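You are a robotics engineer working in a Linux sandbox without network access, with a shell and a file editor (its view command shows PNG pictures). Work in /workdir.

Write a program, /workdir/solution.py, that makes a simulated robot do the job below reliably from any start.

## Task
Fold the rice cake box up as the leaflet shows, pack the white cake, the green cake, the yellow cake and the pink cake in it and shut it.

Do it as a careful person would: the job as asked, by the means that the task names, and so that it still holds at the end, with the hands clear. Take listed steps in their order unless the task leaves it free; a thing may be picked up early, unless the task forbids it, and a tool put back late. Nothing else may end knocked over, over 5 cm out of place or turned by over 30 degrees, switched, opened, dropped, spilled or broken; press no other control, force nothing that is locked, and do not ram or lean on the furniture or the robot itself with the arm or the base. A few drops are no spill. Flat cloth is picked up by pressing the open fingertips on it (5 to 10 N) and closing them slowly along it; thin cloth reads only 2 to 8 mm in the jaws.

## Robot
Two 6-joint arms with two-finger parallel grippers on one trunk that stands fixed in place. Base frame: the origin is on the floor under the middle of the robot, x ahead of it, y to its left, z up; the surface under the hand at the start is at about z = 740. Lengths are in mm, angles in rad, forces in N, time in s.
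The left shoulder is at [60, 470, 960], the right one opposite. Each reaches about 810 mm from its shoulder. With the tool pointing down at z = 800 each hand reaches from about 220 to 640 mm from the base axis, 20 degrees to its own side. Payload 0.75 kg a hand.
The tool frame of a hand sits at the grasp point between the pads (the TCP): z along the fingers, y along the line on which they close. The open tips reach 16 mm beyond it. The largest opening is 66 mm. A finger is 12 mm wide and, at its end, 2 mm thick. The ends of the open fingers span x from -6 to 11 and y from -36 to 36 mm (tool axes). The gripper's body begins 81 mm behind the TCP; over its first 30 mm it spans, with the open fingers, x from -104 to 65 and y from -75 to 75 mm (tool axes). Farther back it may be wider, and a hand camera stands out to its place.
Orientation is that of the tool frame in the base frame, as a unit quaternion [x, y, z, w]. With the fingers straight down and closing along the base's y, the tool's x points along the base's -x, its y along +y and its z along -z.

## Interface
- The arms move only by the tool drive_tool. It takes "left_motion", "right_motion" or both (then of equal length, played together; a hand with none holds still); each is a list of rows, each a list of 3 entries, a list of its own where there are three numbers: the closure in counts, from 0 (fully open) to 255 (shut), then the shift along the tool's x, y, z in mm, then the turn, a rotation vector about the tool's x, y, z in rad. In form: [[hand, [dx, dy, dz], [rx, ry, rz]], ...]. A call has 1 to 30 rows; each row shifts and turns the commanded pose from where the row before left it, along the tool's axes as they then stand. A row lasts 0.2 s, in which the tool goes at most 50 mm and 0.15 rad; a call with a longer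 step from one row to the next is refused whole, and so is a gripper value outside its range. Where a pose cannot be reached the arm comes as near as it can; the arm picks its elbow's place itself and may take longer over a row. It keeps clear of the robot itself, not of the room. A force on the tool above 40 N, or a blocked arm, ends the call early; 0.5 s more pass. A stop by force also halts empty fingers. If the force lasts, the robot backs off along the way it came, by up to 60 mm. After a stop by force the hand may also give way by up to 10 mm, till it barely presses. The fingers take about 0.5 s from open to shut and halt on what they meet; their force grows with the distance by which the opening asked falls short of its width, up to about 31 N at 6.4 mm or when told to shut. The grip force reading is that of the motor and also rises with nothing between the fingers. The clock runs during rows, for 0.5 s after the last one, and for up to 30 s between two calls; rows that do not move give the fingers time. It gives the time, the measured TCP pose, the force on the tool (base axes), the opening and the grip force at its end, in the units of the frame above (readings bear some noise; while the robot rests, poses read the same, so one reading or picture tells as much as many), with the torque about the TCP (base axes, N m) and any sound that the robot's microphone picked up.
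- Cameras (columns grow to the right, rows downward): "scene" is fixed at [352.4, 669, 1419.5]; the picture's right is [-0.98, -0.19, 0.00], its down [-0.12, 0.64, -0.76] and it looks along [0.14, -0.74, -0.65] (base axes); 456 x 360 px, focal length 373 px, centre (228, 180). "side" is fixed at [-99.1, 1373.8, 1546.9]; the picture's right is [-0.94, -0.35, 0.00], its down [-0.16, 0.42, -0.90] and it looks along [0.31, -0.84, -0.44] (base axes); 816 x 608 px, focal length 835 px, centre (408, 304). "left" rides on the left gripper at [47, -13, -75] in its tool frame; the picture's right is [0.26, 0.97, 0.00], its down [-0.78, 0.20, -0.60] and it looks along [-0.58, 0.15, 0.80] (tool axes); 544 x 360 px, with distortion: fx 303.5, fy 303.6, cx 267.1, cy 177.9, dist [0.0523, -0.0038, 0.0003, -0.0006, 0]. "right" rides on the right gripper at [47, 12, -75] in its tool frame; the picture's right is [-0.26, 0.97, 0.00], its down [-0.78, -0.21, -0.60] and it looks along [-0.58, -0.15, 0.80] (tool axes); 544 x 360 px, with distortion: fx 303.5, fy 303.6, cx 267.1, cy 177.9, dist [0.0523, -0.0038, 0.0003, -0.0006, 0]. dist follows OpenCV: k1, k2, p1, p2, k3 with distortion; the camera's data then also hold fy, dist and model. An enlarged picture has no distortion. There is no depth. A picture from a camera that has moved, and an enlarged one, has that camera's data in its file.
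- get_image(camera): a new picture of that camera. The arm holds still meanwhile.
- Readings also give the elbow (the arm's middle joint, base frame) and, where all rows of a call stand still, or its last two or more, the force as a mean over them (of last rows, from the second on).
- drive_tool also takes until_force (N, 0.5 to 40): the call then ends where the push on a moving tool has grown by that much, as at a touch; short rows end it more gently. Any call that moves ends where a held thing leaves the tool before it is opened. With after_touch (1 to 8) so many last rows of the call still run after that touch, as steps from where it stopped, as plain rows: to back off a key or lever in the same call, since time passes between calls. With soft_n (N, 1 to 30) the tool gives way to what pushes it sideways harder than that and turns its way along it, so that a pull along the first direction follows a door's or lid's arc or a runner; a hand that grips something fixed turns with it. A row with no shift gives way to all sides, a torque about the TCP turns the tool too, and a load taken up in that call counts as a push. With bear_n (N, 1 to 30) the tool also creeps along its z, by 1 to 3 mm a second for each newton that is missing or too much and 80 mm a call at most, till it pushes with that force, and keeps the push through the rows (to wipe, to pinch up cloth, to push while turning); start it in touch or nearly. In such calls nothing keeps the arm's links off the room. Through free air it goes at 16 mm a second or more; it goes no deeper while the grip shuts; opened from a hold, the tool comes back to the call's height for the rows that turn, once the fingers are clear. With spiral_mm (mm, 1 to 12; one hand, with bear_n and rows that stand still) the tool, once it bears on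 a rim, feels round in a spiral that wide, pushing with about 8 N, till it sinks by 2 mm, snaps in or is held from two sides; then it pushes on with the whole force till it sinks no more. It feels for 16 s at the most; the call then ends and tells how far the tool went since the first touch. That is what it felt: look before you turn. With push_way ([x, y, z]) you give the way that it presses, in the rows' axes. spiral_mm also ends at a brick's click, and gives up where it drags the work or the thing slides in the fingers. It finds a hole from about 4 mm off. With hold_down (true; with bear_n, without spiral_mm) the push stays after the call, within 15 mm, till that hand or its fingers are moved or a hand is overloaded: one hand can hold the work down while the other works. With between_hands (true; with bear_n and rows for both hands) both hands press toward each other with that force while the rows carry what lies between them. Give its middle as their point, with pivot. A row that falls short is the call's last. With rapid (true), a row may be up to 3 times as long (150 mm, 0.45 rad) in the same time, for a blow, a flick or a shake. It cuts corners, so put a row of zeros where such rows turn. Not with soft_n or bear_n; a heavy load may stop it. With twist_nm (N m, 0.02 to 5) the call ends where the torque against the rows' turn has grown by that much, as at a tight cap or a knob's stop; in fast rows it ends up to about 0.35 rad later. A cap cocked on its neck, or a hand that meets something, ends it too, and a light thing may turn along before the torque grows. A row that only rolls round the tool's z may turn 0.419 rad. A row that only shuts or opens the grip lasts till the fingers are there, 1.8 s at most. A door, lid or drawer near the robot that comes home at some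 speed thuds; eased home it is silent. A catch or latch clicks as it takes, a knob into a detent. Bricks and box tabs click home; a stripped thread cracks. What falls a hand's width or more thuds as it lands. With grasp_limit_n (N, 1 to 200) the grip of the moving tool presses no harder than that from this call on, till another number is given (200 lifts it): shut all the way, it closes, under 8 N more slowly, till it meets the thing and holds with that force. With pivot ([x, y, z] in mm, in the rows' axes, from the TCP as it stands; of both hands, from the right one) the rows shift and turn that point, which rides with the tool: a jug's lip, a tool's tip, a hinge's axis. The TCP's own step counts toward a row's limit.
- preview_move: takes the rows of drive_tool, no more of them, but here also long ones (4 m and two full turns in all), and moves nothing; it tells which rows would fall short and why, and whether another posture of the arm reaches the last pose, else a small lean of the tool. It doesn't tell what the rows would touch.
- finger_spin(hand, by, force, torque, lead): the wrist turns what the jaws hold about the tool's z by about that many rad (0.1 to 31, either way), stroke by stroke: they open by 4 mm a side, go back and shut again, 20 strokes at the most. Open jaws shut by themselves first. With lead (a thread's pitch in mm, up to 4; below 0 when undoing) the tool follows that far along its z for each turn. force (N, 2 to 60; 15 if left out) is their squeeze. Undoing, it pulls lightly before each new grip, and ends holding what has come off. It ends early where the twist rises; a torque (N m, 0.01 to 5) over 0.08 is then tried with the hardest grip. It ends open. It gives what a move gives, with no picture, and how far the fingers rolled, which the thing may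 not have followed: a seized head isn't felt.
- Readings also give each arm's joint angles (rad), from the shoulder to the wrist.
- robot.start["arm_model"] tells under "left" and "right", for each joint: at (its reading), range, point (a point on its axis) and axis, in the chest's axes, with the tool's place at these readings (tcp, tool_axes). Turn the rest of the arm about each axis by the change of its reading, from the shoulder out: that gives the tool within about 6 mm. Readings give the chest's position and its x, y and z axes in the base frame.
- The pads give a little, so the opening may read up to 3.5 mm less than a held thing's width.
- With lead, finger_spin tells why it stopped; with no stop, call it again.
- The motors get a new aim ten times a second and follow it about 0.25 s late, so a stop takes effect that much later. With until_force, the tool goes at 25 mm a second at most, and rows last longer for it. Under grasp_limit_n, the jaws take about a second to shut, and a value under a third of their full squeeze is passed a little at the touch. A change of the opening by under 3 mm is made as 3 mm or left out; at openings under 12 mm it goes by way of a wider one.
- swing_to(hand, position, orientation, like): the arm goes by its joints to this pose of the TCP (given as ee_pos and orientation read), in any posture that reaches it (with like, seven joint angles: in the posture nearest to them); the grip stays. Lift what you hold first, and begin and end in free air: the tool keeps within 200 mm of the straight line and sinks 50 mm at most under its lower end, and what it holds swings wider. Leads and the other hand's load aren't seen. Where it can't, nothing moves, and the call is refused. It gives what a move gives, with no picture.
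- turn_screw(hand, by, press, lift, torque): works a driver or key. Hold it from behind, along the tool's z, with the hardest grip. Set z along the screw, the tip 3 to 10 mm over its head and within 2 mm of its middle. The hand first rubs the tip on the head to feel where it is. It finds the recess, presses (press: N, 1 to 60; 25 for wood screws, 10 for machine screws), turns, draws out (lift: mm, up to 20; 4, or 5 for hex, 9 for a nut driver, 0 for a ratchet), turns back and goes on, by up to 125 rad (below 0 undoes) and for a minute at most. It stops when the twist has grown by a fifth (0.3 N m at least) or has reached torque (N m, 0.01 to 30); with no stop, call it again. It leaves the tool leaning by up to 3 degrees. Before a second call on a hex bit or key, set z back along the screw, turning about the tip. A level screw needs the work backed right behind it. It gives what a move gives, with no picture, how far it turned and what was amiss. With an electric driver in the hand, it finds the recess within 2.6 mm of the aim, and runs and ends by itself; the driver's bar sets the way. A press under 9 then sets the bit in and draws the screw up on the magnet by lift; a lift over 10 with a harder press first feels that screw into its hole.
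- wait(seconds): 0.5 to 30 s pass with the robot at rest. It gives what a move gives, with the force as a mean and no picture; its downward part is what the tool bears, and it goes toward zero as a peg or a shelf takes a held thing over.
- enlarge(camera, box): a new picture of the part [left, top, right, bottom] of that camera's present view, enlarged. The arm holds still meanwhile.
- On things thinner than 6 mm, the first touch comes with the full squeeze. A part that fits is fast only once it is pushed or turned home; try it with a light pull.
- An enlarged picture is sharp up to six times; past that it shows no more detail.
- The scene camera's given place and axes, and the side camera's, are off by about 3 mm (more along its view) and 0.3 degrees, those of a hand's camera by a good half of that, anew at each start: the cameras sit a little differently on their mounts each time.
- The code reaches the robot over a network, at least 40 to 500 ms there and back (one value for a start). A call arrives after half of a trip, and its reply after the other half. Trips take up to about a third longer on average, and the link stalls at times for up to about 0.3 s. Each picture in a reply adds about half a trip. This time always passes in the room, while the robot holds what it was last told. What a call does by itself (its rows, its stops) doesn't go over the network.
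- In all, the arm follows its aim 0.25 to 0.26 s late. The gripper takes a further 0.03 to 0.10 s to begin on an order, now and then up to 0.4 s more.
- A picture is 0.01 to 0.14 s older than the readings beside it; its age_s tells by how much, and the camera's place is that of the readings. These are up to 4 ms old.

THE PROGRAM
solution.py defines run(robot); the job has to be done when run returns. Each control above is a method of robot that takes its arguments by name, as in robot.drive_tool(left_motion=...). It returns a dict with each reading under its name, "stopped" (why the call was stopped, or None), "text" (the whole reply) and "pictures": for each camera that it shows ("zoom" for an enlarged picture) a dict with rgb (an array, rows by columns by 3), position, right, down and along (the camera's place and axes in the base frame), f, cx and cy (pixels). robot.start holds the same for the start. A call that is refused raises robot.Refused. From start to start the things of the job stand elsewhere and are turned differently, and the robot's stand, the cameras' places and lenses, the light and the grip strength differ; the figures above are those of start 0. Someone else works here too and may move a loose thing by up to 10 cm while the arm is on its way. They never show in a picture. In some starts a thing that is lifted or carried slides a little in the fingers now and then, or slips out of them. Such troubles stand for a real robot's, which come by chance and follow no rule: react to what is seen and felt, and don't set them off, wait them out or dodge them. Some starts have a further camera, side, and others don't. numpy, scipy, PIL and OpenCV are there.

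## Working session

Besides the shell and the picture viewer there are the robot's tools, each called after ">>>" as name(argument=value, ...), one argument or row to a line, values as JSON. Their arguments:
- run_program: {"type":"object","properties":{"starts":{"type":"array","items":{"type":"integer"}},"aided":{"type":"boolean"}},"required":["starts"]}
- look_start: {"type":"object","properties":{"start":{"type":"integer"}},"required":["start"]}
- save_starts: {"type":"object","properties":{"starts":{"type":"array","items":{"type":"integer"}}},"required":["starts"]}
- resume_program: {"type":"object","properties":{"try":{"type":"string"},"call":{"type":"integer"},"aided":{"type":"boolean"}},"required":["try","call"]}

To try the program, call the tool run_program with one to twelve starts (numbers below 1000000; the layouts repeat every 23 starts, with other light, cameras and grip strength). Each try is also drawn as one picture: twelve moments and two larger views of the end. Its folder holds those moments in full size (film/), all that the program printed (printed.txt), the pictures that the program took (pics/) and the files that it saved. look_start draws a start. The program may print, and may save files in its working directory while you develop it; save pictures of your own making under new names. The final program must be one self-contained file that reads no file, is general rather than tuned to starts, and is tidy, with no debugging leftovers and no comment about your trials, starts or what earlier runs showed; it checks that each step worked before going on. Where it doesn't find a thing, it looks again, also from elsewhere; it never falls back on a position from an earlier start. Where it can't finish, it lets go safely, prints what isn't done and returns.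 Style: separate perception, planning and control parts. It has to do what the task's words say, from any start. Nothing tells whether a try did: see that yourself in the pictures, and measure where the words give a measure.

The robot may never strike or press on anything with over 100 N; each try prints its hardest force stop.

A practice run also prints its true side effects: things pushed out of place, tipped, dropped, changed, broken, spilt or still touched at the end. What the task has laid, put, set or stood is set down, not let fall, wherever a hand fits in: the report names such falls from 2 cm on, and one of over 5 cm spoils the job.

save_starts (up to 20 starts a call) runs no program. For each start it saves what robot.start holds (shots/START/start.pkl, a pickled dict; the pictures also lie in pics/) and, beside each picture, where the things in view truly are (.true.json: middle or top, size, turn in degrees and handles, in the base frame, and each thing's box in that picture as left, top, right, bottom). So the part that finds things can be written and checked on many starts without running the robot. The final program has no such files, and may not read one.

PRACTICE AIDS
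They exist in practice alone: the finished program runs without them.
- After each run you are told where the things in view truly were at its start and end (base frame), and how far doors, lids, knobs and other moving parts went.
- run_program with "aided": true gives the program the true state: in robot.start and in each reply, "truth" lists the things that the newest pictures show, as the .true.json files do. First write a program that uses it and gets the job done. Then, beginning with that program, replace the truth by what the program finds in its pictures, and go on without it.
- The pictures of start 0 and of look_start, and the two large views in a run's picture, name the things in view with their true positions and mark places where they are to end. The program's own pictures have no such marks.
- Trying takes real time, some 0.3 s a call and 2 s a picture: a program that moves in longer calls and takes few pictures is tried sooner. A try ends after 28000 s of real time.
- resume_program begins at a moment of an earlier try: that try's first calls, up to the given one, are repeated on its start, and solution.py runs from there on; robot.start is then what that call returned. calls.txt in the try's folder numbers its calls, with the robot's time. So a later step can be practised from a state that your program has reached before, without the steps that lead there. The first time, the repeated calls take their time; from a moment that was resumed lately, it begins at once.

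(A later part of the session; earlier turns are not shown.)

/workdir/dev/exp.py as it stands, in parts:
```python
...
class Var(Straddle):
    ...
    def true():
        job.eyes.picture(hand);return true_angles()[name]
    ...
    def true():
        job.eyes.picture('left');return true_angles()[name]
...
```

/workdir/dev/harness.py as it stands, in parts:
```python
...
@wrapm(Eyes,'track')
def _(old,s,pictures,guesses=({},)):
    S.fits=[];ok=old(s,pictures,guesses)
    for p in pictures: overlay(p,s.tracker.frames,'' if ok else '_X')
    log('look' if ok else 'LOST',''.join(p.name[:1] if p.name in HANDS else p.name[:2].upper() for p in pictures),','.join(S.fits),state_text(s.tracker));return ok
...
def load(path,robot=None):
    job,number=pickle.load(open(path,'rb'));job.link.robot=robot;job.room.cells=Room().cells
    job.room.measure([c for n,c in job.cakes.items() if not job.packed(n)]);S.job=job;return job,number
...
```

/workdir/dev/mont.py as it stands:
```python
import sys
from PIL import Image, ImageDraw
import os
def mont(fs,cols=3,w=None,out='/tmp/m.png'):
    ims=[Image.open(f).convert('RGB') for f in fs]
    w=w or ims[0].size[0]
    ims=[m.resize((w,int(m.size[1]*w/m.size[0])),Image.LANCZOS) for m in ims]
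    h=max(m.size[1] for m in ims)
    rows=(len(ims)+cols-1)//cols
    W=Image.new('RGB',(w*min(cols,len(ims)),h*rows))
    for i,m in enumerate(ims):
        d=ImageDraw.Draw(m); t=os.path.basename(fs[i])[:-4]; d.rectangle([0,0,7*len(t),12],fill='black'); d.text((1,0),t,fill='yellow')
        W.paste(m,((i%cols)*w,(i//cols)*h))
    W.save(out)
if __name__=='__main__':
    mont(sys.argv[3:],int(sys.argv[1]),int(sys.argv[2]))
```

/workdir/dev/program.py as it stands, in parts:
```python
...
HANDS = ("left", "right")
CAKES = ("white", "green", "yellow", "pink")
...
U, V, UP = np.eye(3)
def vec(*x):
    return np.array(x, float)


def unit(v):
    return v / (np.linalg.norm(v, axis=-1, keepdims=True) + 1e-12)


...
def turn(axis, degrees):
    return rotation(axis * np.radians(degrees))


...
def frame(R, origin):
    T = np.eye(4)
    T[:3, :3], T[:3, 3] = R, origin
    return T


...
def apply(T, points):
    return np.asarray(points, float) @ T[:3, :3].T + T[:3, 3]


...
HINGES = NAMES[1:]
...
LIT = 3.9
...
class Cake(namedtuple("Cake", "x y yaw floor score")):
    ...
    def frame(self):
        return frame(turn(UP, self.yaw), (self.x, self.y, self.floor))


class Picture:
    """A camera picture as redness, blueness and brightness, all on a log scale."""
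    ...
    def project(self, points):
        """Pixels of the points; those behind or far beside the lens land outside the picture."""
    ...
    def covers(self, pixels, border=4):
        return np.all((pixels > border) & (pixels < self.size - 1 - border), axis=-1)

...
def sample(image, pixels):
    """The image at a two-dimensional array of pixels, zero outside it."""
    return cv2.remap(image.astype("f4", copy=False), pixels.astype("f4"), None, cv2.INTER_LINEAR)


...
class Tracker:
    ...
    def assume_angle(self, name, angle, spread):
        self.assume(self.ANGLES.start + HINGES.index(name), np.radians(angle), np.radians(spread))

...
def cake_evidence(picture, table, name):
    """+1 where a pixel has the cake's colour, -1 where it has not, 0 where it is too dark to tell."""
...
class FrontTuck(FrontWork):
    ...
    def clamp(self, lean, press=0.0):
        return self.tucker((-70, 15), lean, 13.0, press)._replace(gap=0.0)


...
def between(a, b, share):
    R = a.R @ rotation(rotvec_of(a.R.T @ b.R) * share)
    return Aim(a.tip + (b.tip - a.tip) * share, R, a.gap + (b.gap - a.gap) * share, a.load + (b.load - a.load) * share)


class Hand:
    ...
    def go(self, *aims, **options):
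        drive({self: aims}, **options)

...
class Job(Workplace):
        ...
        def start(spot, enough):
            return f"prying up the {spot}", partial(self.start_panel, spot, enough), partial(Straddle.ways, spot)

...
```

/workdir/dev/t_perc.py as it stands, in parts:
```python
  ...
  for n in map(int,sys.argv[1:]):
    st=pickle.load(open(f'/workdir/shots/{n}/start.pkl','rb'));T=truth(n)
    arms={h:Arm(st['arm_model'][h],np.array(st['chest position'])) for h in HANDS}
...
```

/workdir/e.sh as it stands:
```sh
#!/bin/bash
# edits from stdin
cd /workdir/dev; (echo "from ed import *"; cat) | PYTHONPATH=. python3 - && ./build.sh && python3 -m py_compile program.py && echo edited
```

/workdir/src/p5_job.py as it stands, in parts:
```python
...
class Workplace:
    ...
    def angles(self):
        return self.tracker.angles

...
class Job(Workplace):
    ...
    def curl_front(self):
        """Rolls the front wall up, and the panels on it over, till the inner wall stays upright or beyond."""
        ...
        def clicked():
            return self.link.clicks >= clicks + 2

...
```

>>> resume_program(
  try="072_start39",
  call=421,
  aided=true,
)

```text
start 39: the program ran to its end; ended at 824 s after 122 calls; force stops 0; side effects: none; picture: runs/082_start39/film.png
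truly, at the start (base frame, mm): rice cake box middle [370.0, 297.0, 741.0], turned -77.0 degrees; white cake middle [567.0, 4.0, 767.0], turned 169.0 degrees; rice cake box inside top [371.0, 297.0, 743.0], turned -77.0 degrees; green cake middle [472.0, 18.0, 767.0], turned 177.0 degrees; yellow cake middle [552.0, -91.0, 767.0], turned 165.0 degrees; pink cake middle [457.0, -77.0, 767.0], turned 173.0 degrees; rice cake box back wall middle [474.0, 320.0, 741.0], turned to -0.0 degrees (shut 90.0, open 0.0); rice cake box right side middle [394.0, 188.0, 741.0], turned to 0.0 degrees (shut 90.0, open 0.0); rice cake box right back ear middle [497.0, 211.0, 741.0], turned to 0.0 degrees (shut 90.0, open 0.0); rice cake box left side middle [346.0, 405.0, 741.0], turned to 0.0 degrees (shut 90.0, open 0.0); rice cake box front wall middle [266.0, 274.0, 741.0], turned to -0.0 degrees (shut 90.0, open 0.0); rice cake box left back ear middle [449.0, 428.0, 741.0], turned to 0.0 degrees (shut 90.0, open 0.0); rice cake box wall top middle [239.0, 268.0, 741.0], turned to -0.0 degrees (shut 90.0, open 0.0); rice cake box right front ear middle [289.0, 165.0, 741.0], turned to -0.0 degrees (shut 90.0, open 0.0); rice cake box lid middle [572.0, 342.0, 741.0], turned to 0.0 degrees (shut 90.0, open 0.0); rice cake box left front ear middle [241.0, 382.0, 741.0], turned to -0.0 degrees (shut 90.0, open 0.0)
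truly, at the end (base frame, mm): rice cake box middle [368.0, 182.0, 741.0], turned -53.0 degrees; white cake middle [567.0, 4.0, 767.0], turned 169.0 degrees; rice cake box inside top [370.0, 183.0, 743.0], turned -53.0 degrees; green cake middle [472.0, 18.0, 767.0], turned 177.0 degrees; yellow cake middle [552.0, -91.0, 767.0], turned 165.0 degrees; pink cake middle [457.0, -77.0, 767.0], turned 173.0 degrees; rice cake box wall top middle [305.0, 135.0, 791.0], turned to 80.5 degrees (shut 90.0, open 0.0); rice cake box left side middle [316.0, 252.0, 766.0], turned to 89.6 degrees (shut 90.0, open 0.0); rice cake box front wall middle [303.0, 133.0, 766.0], turned to 89.5 degrees (shut 90.0, open 0.0); rice cake box inner wall middle [308.0, 138.0, 767.0], turned to 98.6 degrees (shut 90.0, open 0.0); rice cake box right front ear middle [340.0, 89.0, 767.0], turned to 89.6 degrees (shut 90.0, open 0.0); rice cake box left front ear middle [271.0, 181.0, 766.0], turned to 89.6 degrees (shut 90.0, open 0.0); rice cake box left back ear middle [399.0, 279.0, 766.0], turned to 81.3 degrees (shut 90.0, open 0.0); rice cake box right side middle [420.0, 113.0, 766.0], turned to 88.8 degrees (shut 90.0, open 0.0); rice cake box back wall middle [453.0, 246.0, 742.0], turned to 0.0 degrees (shut 90.0, open 0.0); rice cake box right back ear middle [471.0, 184.0, 767.0], turned to 79.3 degrees (shut 90.0, open 0.0)
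truly, parts that move: rice cake box back wall turns from 90 (shut) to 0 (open) degrees: -0 at the start, -1.3 to 14.1 on the way, 0 at the end; rice cake box right side turns from 90 (shut) to 0 (open) degrees: 0 at the start, 0 to 90.3 on the way, 88.8 at the end; rice cake box right back ear turns from 90 (shut) to 0 (open) degrees: 0 at the start, 0 to 80.2 on the way, 79.3 at the end; rice cake box left side turns from 90 (shut) to 0 (open) degrees: 0 at the start, 0 to 91.2 on the way, 89.6 at the end; rice cake box front wall turns from 90 (shut) to 0 (open) degrees: -0 at the start, -0 to 91.4 on the way, 89.5 at the end; rice cake box left back ear turns from 90 (shut) to 0 (open) degrees: 0 at the start, 0 to 81.8 on the way, 81.3 at the end; rice cake box wall top turns from 90 (shut) to 0 (open) degrees: -0 at the start, -0 to 97.2 on the way, 80.5 at the end; rice cake box right front ear turns from 90 (shut) to 0 (open) degrees: -0 at the start, -0 to 104.3 on the way, 89.6 at the end
072_start39/stage11_c421_t656.4.pkl
```

```bash
cd /workdir; cut -c1-200 runs/082_start39/log.txt
```

```text
421 route [359 331 18.5] -> [401 191 24.5] 11 1s
421 reach Slide m=22 l+1+1
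424 look lr 340/402 [359 331 18.5] err[2.0 -0.0 0.0] sL=88(86) feL=85(85) beL=83(82) sR=79(78) feR=86(86) beR=80(80)
427 gripped l A/B [4.0 87 26.7] [4.0 88 26.7] gap 1.8 F [1.2 -0.2 3.9] q [11, 12, 137, 2, 31, 28] 33.7
433 look lr 332/371 [406 195 23.6] err[2.0 -1.0 -0.0]
433 reach FrontCurl m=18 l+1+1 r+1+1
436 look lr 338/376 [406 195 23.6] err[2.0 -1.0 -0.0]
439 gripped l A/B [2.6 87 24.6] [2.6 89 24.6] gap 1.8 F [-1.5 1.0 1.4] q [32, 23, 117, 0, 40, 57] 33.3
444 look rSC 309/422 [411 194 23.3] err[1.0 -1.0 0.0] tilt1
445  t11 z19.0 F=0.5 T=0.0 I=0.1 sR=78.4 feR=85.8 feL=85.0 [-206 88] [-151 124] [-5.0 1.0]
447  t19 z32.0 F=0.5 T=0.0 I=0.1 sR=78.4 feR=85.8 feL=85.0 [-188 71] [-133 107] [-5.0 1.0]
449  t10 z19.0 F=4.7 T=2.1 I=1.7 sR=78.4 feR=85.8 feL=85.0 [-164 42] [-109 78] [-6.0 2.0]
450  t3 z11.0 F=14.9 T=8.1 I=6.9 sR=78.4 feR=85.8 feL=85.3 [-163 42] [-108 78] [-4.0 1.0]
452  t1 z7.0 F=37.2 T=9.4 I=8.2 sR=78.4 feR=85.8 feL=86.8 [-144 63] [-94 89] [-10.0 1.0]
453  t2 z3.0 F=61.0 T=6.8 I=5.4 sR=78.4 feR=85.8 feL=87.1 [-116 74] [-74 92] [-11.0 3.0]
454  t2 z3.0 F=77.2 T=5.9 I=4.7 sR=78.3 feR=86.3 feL=88.5 [-97 79] [-55 97] [-11.0 2.0]
455  t2 z3.0 F=90.6 T=9.4 I=6.4 sR=78.2 feR=91.5 feL=90.2 [-79 80] [-36 99] [-13.0 4.0]
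456  t2 z3.0 F=91.4 T=43.9 I=11.9 sR=79.6 feR=98.8 feL=110.2 [-63 73] [-20.0 92] [-16.0 7.0]
457  t2 z3.0 F=91.4 T=69.8 I=13.2 sR=85.0 feR=104.3 feL=110.6 [-56 63] [-14.0 82] [-11.0 12.0]
459  t2 z3.0 F=74.0 T=46.9 I=8.2 sR=79.5 feR=86.1 feL=88.1 [-80 80] [-37 98] [11.0 -3.0]
461 done t2 z3.0 F=50.6 T=36.7 I=6.3 sR=79.5 feR=86.0 feL=85.7 [-110 121] [-68 140] [8.0 -3.0]
469 look lrSC 710/828,614/766,586/860,588/860 [410 197 24.6] err[2.0 -1.0 -0.0] F=51(50) T=41(37) I=1(6) sR=76
469 route [410 197 24.6] -> [354 169 37] 5 0s
469 reach Slide m=22 l+1+1
472 look lr 327/356 [409 197 24.5] err[1.0 -1.0 -0.0] T=41(37) I=1(6) sR=75(80)
475 gripped l A/B [1.0 91 24.9] [1.0 93 24.9] gap 1.8 F [-2.4 4.6 2.2] q [31, 23, 118, 0, 39, 57] 32.4
481 look lr 307/351 [356 174 36] err[1.0 -2.0 -0.0] T=41(37) I=1(6) sR=75(79)
481 reach FrontTuck m=8 l+1+1 r+1+1
484 look lr 305/350 [357 174 36] err[2.0 -2.0 -0.0] T=41(37) I=2(6) sR=75(79) feR=84(86) beR=82(80)
487 gripped l A/B [5.4 87 25.8] [5.3 89 25.7] gap 1.8 F [-0.9 0.4 5.5] q [42, 19, 126, -1, 34, 80] 33.0
492 look rSC 264/356 [360 173 36] err[2.0 -1.0 0.0] tilt1 T=41(37) I=1(6) sR=75(79)
496 STOP stopped in row 5 (right hand): the held thing left the tool; the commanded pose is now the measured one [[2.0, -1.0, -1.0], [7.0, 9.0, 1.0]]
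500   >> heard: click, click
503 done t1 z2.0 F=89.5 T=79.2 I=99.8 sR=88.8 feR=89.6 feL=89.6 [-98 78] [-57 77] [15.0 -2.0]
507 press4 t1 z2.0 F=90.5 T=79.2 I=99.8 sR=88.8 feR=90.1 feL=90.0 [-82 57] [-82 57] [-3.0 13.0]
509 press8 t1 z2.0 F=90.5 T=79.2 I=99.8 sR=88.8 feR=90.1 feL=90.0 [-82 57] [-82 57] [-10.0 16.0]
511 press12 t1 z2.0 F=90.5 T=79.2 I=99.8 sR=88.8 feR=90.0 feL=90.0 [-82 57] [-82 57] [3.0 16.0]
513 press16 t1 z2.0 F=89.6 T=79.2 I=99.8 sR=88.8 feR=89.6 feL=89.6 [-83 56] [-83 56] [-9.0 19.0]
515 off t1 z2.0 F=89.5 T=79.3 I=99.7 sR=88.8 feR=89.6 feL=89.6 [-79 74] [-79 74] [1.0 -3.0]
519 press4 t1 z2.0 F=89.5 T=79.3 I=99.7 sR=88.8 feR=89.6 feL=89.6 [-81 81] [-81 81] [8.0 -3.0]
521 press8 t1 z2.0 F=89.5 T=79.4 I=99.6 sR=88.8 feR=89.6 feL=89.6 [-79 85] [-79 85] [-3.0 2.0]
523 press12 t1 z2.0 F=89.5 T=80.2 I=98.9 sR=88.8 feR=89.6 feL=89.6 [-83 64] [-83 64] [3.0 -4.0]
524   >> right hand out of reach, approached as far as the arm can: row 10 (row 10: joint 2 at its end (1 is at the shoulder); short by 5.0 mm and 0.017 rad)
532 look lr 109/138,110/138 [370 181 37] err[2.0 -1.0 -0.0] F=88(90) T=80(80) I=99(99) sL=91(90) feL=85(90) sR=75(89) feR=83(90) beR=83(79)
```

```bash
cd /workdir; ./e.sh <<'E'
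sub(p5,'''            right.go(way.clamp(8), spin=0.05, hold=1)
            right.go(way.clamp(-2, 3), spin=0.05, hold=1)
''','''            for lean, press in ((-3, 6), (-5, 9), (-7, 10)):
                right.go(way.clamp(8), spin=0.05, hold=1)
                right.go(way.clamp(lean, press), spin=0.05, hold=1)
                if clicked():
                    break
''')
between(p5,"    @staticmethod\n    def front_rests","    def curl_front(self):",'''    @staticmethod
    def front_rests(*names):
        """Guesses at the front panels' angles. Once they are home, they hold the sides and front ears square."""
        def guess(spread, *angles):
            return {hinge: (angle, spread) for hinge, angle in zip(("front", "top", "inner"), angles)}

        square = {hinge: (89.5, 1) for hinge in HINGES if hinge.endswith(("side", "front ear"))}
        rests = {"flat": guess(5, 3, 0, 0), "raised": guess(7, 25, 3, 2), "curled": guess(8, 50, 38, 6),
                 "loose": guess(9, 54, 55, 33), "home": {**guess(3, 90, 80, 99), **square}}
        return [rests[name] for name in names]

''')
sub(p5,'''        for name in HINGES:
            if name.endswith(("side", "front ear")):
                self.tracker.assume_angle(name, 89.5, 1)

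''','''
''')
E
sed -n '/def lock_front/,/def crease_back/p' src/p5_job.py | tail -16; grep -n cake runs/072_start7/log.txt | cut -c1-130 | tail -32
```

```text
edited
                if clicked():
                    break
            right.release(40.0, 70)

        def clicked():
            return self.link.clicks >= clicks + 2

        def guesses():
            return self.front_rests("home") if clicked() else self.front_rests("home", "loose", "curled")

        self.persist(lambda count: self.work_on_front(FrontTuck.ways, tuck, guesses),
                     lambda: clicked() and front_is_up(self.angles), 5, guesses)
        if not front_is_up(self.angles):
            raise Failure("the inner wall does not click in")

    def crease_back(self, tip, enough):
13:42 cake yellow 12 450 413 -104 y57 f12 s0.83 err 2 9 0 y-2 t0
14:42 cake green 12 450 457 -235 y69 f12 s0.81 err -1 5 0 y-2 t0
15:49 cake white 2 200 370 -196 y66 f12 s0.77 err -1 4 0 y3 t0
16:49 cake green 2 200 458 -236 y72 f12 s0.76 err 0 4 0 y1 t0
17:49 cake yellow 2 200 410 -106 y57 f12 s0.90 err -1 6 0 y-2 t0
18:49 cake pink 2 200 499 -146 y69 f12 s0.90 err 1 6 0 y2 t0
241:725 ===== 17 packing the white cake t=1270 cpu=83
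242:728 cake white 1 140 374 -206 y63 f12 s0.73 err 0 2 0 y0 t0
243:731 cake white 1 40 366 -200 y63 f12 s0.80 err -8 8 0 y0 t0
247:747 cake white 2 40 none true [310.0, 135.0, 758.0] -113.0 t0
248:750 cake white 1 140 none true [310.0, 135.0, 758.0] -113.0 t0
249:756 cake white 4 330 306 136 y72 f3 s0.74 err -4 2 0 y5 t0
250:756 ===== 18 packing the green cake t=1337 cpu=85
251:758 cake green 1 140 461 -244 y75 f12 s0.71 err 0 4 0 y4 t0
252:761 cake green 1 40 none true [461.0, -248.0, 767.0] -19.0 t0
253:764 cake green 1 140 461 -244 y81 f12 s0.72 err 0 4 0 y10 t0
254:767 cake green 1 40 none true [461.0, -248.0, 767.0] -19.0 t0
255:770 cake green 1 140 461 -244 y78 f12 s0.71 err 0 4 0 y7 t0
256:773 cake green 1 40 none true [461.0, -248.0, 767.0] -19.0 t0
257:776 cake green 1 140 461 -244 y78 f12 s0.72 err 0 4 0 y7 t0
258:779 cake green 1 40 none true [461.0, -248.0, 767.0] -19.0 t0
259:782 cake green 1 140 462 -242 y78 f12 s0.71 err 1 6 0 y7 t0
260:785 cake green 1 40 none true [461.0, -248.0, 767.0] -19.0 t0
261:788 cake green 1 140 460 -244 y75 f12 s0.71 err -1 4 0 y4 t0
262:791 cake green 1 40 none true [461.0, -248.0, 767.0] -19.0 t0
263:791 GIVEN UP the green cake does not get into the box
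```

```bash
cd /workdir/runs/072_start7; ls pics/*right.png | tail -24 | tr '\n' ' '; python3 ../../dev/mont.py 4 470 $(ls pics/*right.png | tail -20 | head -12)
```

```text
pics/757_right.png pics/760_right.png pics/769_right.png pics/772_right.png pics/782_right.png pics/785_right.png pics/788_right.png pics/796_right.png pics/802_right.png pics/804_right.png pics/808_right.png pics/811_right.png pics/816_right.png pics/819_right.png pics/822_right.png pics/825_right.png pics/828_right.png pics/831_right.png pics/835_right.png pics/838_right.png pics/841_right.png pics/844_right.png pics/847_right.png pics/850_right.png 
```

View /tmp/m.png

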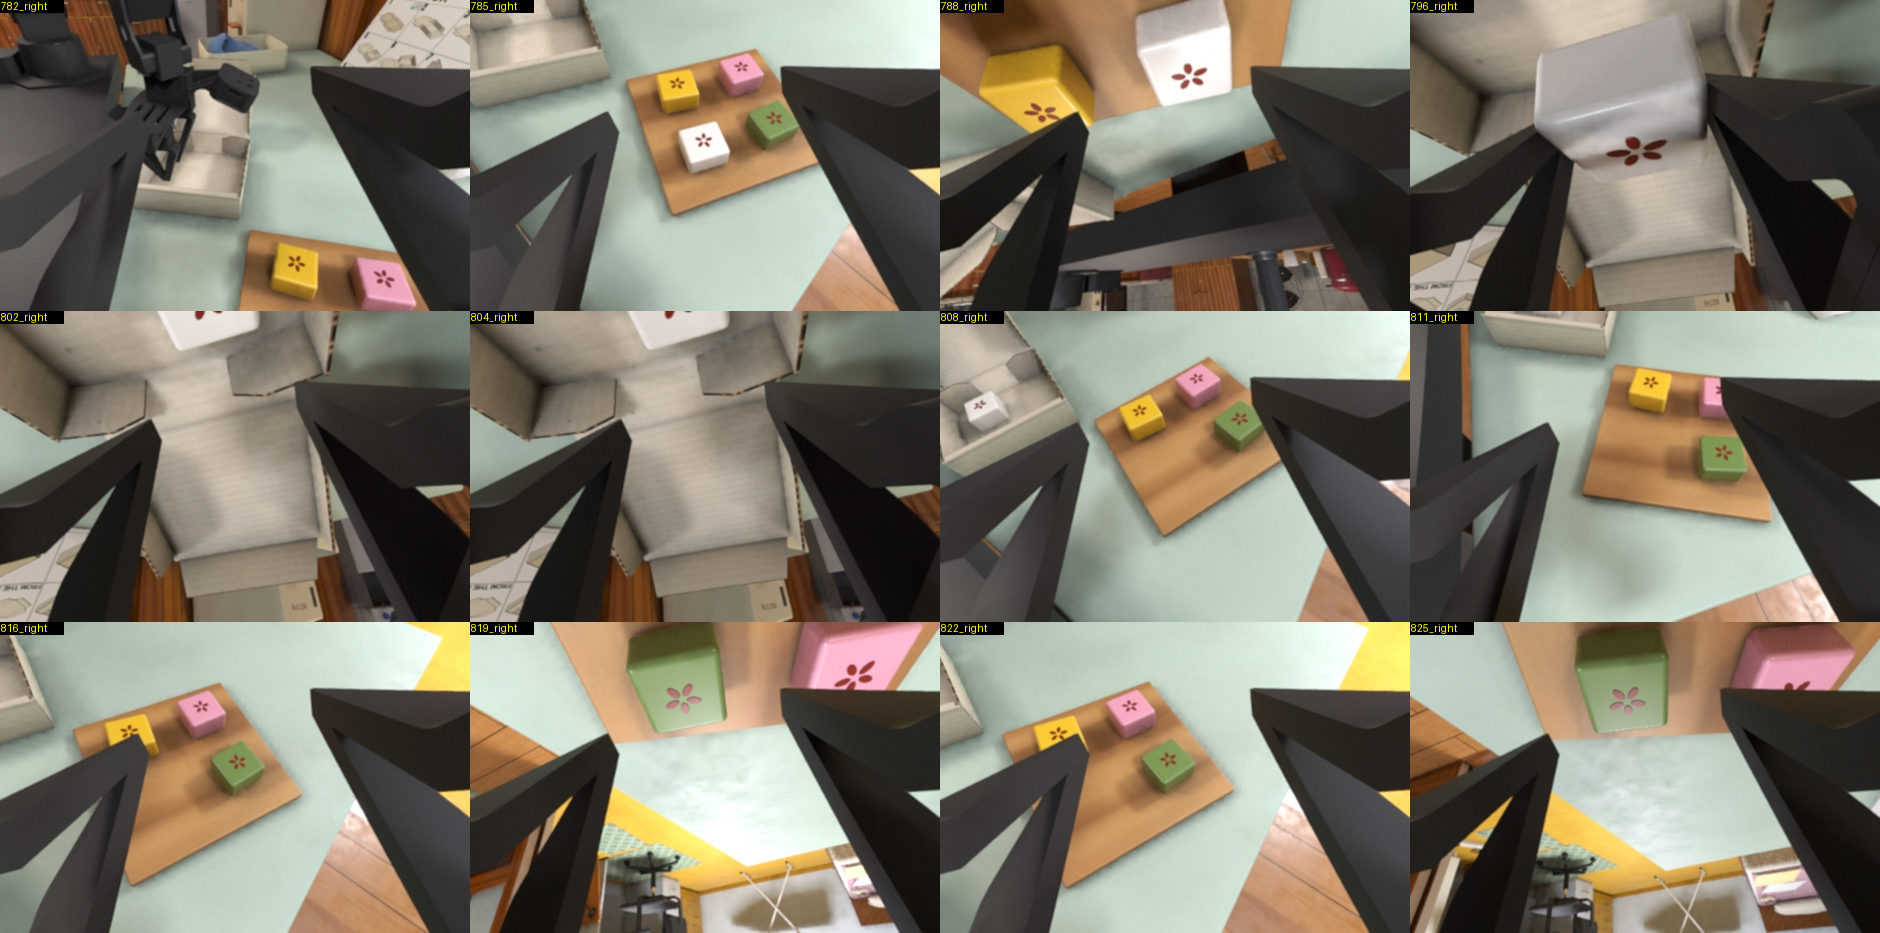

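```bash
cd /workdir/dev; cat ../runs/072_start7/pics/819_right.json | head -c 600; echo; cat > cakedbg.py <<'E'
from harness import *
import json
def pic(run,n,name,job):
    d=json.load(open(f'/workdir/runs/{run}/pics/{n}_{name}.json'));d['rgb']=cv2.imread(f'/workdir/runs/{run}/pics/{n}_{name}.png')[...,::-1]
    return d
E
python3 - <<'E'
from cakedbg import *
job,_=load(glob.glob('/workdir/runs/072_start7/stage18*')[0]);out=[]
tab=np.median(job.eyes.table['right'],axis=0);print(tab)
for n,name in((819,'green'),(788,'white'),(811,'green'),(802,'white')):
    d=pic('072_start7',n,'right',job);d.setdefault('f',d.get('fx'));p=Picture('right',d)
    e=cake_evidence(p,tab,name);out.append(np.vstack([d['rgb'][...,::-1],np.dstack([(e*127+127).astype('u1')]*3)]))
    c=p.colour-tab
    if n==819: print(c[70,240],c[110,220],c[30,240],c[160,240],c[60,150])
cv2.imwrite('/tmp/m.png',cv2.resize(np.hstack(out),None,fx=.8,fy=.8))
E
```

```text
{"position": [369.3, -204.6, 897.1], "right": [0.4114, 0.9059, 0.1012], "down": [0.4642, -0.3037, 0.832], "along": [0.7844, -0.2954, -0.5454], "f": 303.5, "cx": 267.1, "cy": 177.9, "fy": 303.6, "dist": [0.0523, -0.0038, 0.0003, -0.0006, 0], "model": "radial", "age_s": 0.028}
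[-0.0633727  -0.09062373  5.0162716 ]
[-0.05766303 -0.21325001  0.11797333] [-0.04491726 -0.1613389   0.17029572] [ 0.10364416 -0.5507479  -0.75181055] [3.8187951e-04 4.5318972e-02 4.3533230e-01] [ 0.28805345 -0.18479112  0.19845772]
```

View /tmp/m.png

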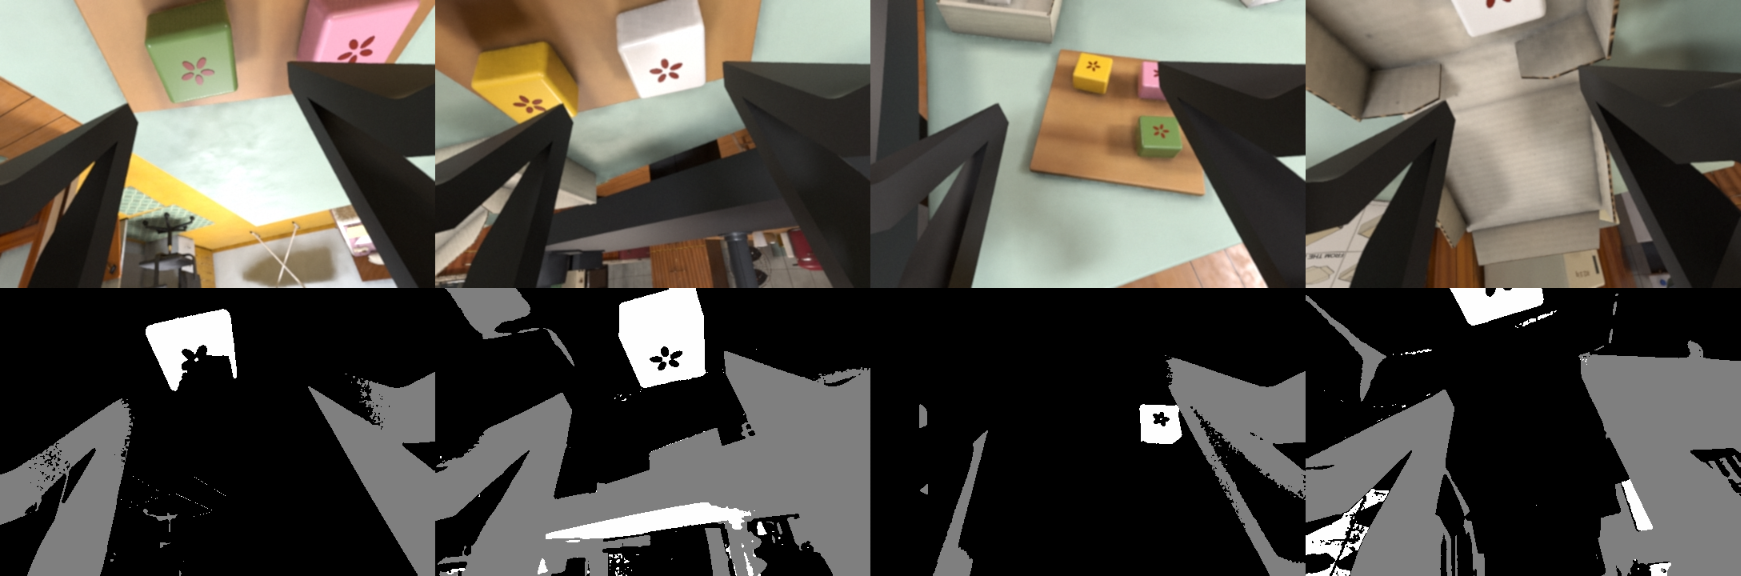

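```bash
cd /workdir/dev; ls ../shots | wc -l; sed -n 1,30p t_perc.py; cat > cakecol.py <<'E'
from harness import *
import json
from PIL import Image
rows={c:[] for c in CAKES+('board','card')}
for n in range(40):
    st=pickle.load(open(f'/workdir/shots/{n}/start.pkl','rb'))
    for cam,d in st['pictures'].items():
        t=json.load(open(glob.glob(f'/workdir/shots/{n}/pics/*_{cam}.true.json')[0]));T={x['name']:x for x in (t['things'] if isinstance(t,dict) else t)}
        p=Picture(cam,d);c=p.colour
        g=c[(c[...,2]>4.4)&(c[...,0]<-0.02)&(c[...,1]>c[...,0]-.12)&(c[...,1]<.1)]
        if len(g)<3000: continue
        tab=np.median(g,axis=0)
        for name in CAKES:
            k=T.get(name+' cake')
            if not k: continue
            F=frame(turn(UP,k['yaw']),k['centre']);cor=apply(F,np.array(list(itertools.product((-24,24),(-24,24),(-15,15)))));px=p.project(cor)
            if not p.covers(px).all(): continue
            sh=np.array(k['box']).reshape(2,2).mean(0)-.5-(px.min(0)+px.max(0))/2
            if np.abs((px.max(0)-px.min(0))-np.diff(np.array(k['box']).reshape(2,2),axis=0)).max()>5: continue
            pts=[(a,b,15) for a in(-17,17) for b in(-17,17)];kind=[0]*4
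            for nx in((1,0),(-1,0),(0,1),(0,-1)):
                if unit(p.eye-F[:3,3])@(F[:3,:3]@vec(*nx,0))>.35:
                    for s in(-10,10): pts.append((25*nx[0]+s*nx[1],25*nx[1]+s*nx[0],0));kind.append(1)
            q=sample(c,(p.project(apply(F,np.array(pts,float)))+sh)[None])[0]
            rows[name]+=[(*(x-tab),kk,cam in HANDS) for x,kk in zip(q,kind) if x[2]>LIT]
        ks=[T[x+' cake']['centre'] for x in CAKES if x+' cake' in T]
        if len(ks)==4:
            m=np.mean(ks,axis=0)-(0,0,15);q=sample(c,p.project(m[None])[None])[0];rows['board']+=[(*(x-tab),0,0) for x in q if x[2]>LIT]
        if 'rice cake box' in T:
            q=sample(c,p.project(np.array([T['rice cake box']['centre']],float))[None])[0];rows['card']+=[(*(x-tab),0,0) for x in q if x[2]>LIT]
pickle.dump(rows,open('/tmp/cols.pkl','wb'))
im=np.full((900,900,3),255,'u1');col={'white':(200,0,0),'green':(0,160,0),'yellow':(0,190,220),'pink':(200,0,220),'board':(0,70,160),'card':(90,90,90)}
def P_(r,b): return int(250+r*700),int(200-b*380)
for r in np.arange(-.3,.95,.1): cv2.line(im,P_(r,.5),P_(r,-1.8),(225,)*3);cv2.putText(im,f'{r:.1f}',P_(r,.45),0,.4,0)
for b in np.arange(-1.8,.5,.2): cv2.line(im,P_(-.35,b),P_(.9,b),(225,)*3);cv2.putText(im,f'{b:.1f}',P_(-.35,b),0,.4,0)
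for k,v in rows.items():
    for r,b,l,kind,h in v: cv2.circle(im,P_(r,b),2,col[k],1 if kind else -1)
cv2.imwrite('/tmp/m.png',im)
E
python3 cakecol.py
```

```text
40
import sys,pickle,json,glob,time
sys.path.insert(0,'/workdir/dev')
from program import *
def truth(n):
    T={}
    for f in glob.glob(f'/workdir/shots/{n}/pics/*.true.json'):
        for t in json.load(open(f))['things']: T[t['name']]=t
    return T
class FakeLink:
    def __init__(s,st): s.reading=st
    def joints(s,h): return np.array(s.reading[h+'_joint angles'])[JOINTS]
if __name__=='__main__':
  for n in map(int,sys.argv[1:]):
    st=pickle.load(open(f'/workdir/shots/{n}/start.pkl','rb'));T=truth(n)
    arms={h:Arm(st['arm_model'][h],np.array(st['chest position'])) for h in HANDS}
    link=FakeLink(st);tr=Tracker(arms);eyes=Eyes(link,tr)
    err=[]
    for h in HANDS:
        q=link.joints(h);F=arms[h].forward(q);q2=tr.readings(h,F,1)
        err+=[np.abs(q2-q).max().round(4),np.linalg.norm(F[:3,3]-st[h+'_ee_pos']).round(1)]
    t0=time.time();pics=list(eyes.fixed.values())
    p=search_box(pics,{},vec(380,120),250,np.arange(-180,180,4.));t1=time.time()
    b=T['rice cake box'];tp=vec(*b['centre'][:2],(b['yaw']+270)%360-180)
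    tr.assume_place(p,6,2);f=tr.fit(pics);ok=eyes.track(pics);t2=time.time()
    print(n,list(eyes.fixed),err,'search',(p-tp).round(),f'{t1-t0:.1f}s fit {ok} {f.agree:.0f}/{f.seen:.0f}',(place_of(tr.box)-tp).round(1),f'{t2-t1:.1f}s')Traceback (most recent call last):
  File "/workdir/dev/cakecol.py", line 18, in <module>
    sh=np.array(k['box']).reshape(2,2).mean(0)-.5-(px.min(0)+px.max(0))/2
                ~^^^^^^^
KeyError: 'box'
```

View /tmp/m.png

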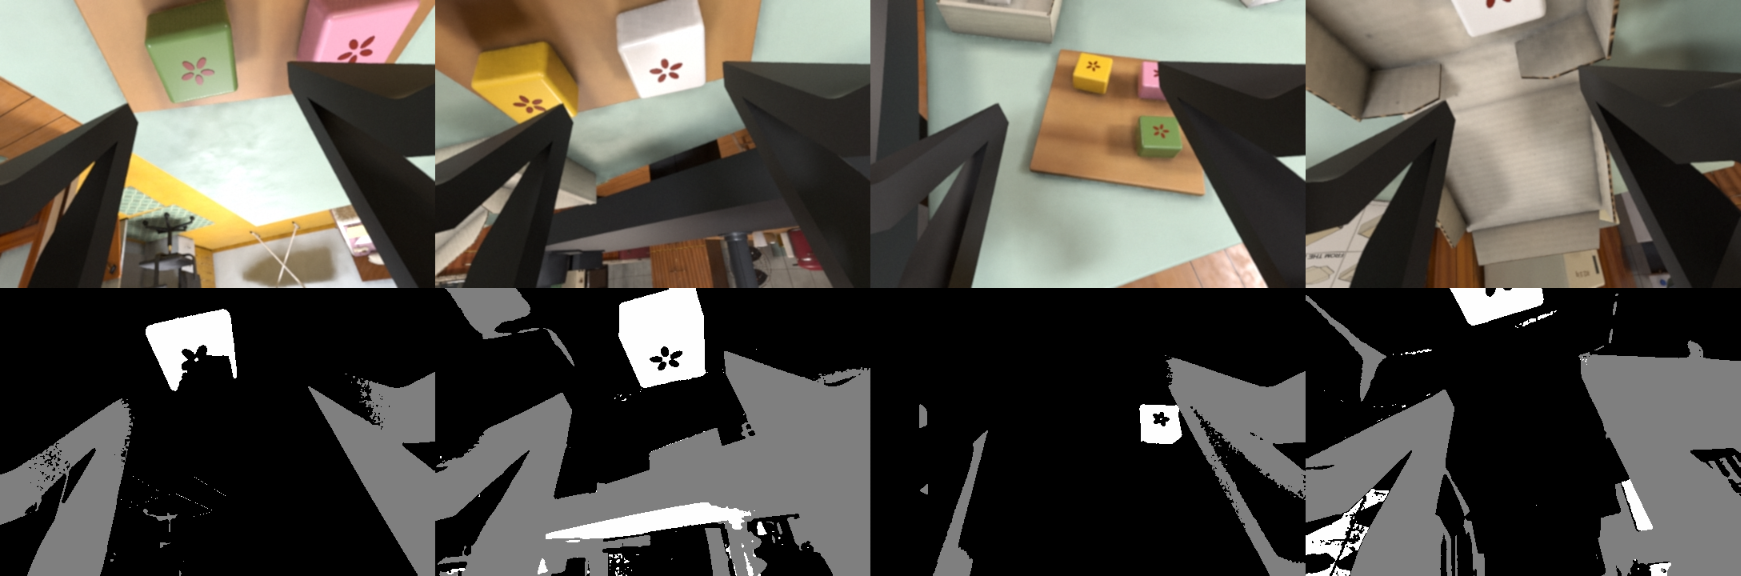

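```bash
cd /workdir/dev; sed -i "s/if not k: continue/if not k or 'box' not in k: continue/" cakecol.py; python3 cakecol.py && echo ok
```

```text
ok
```

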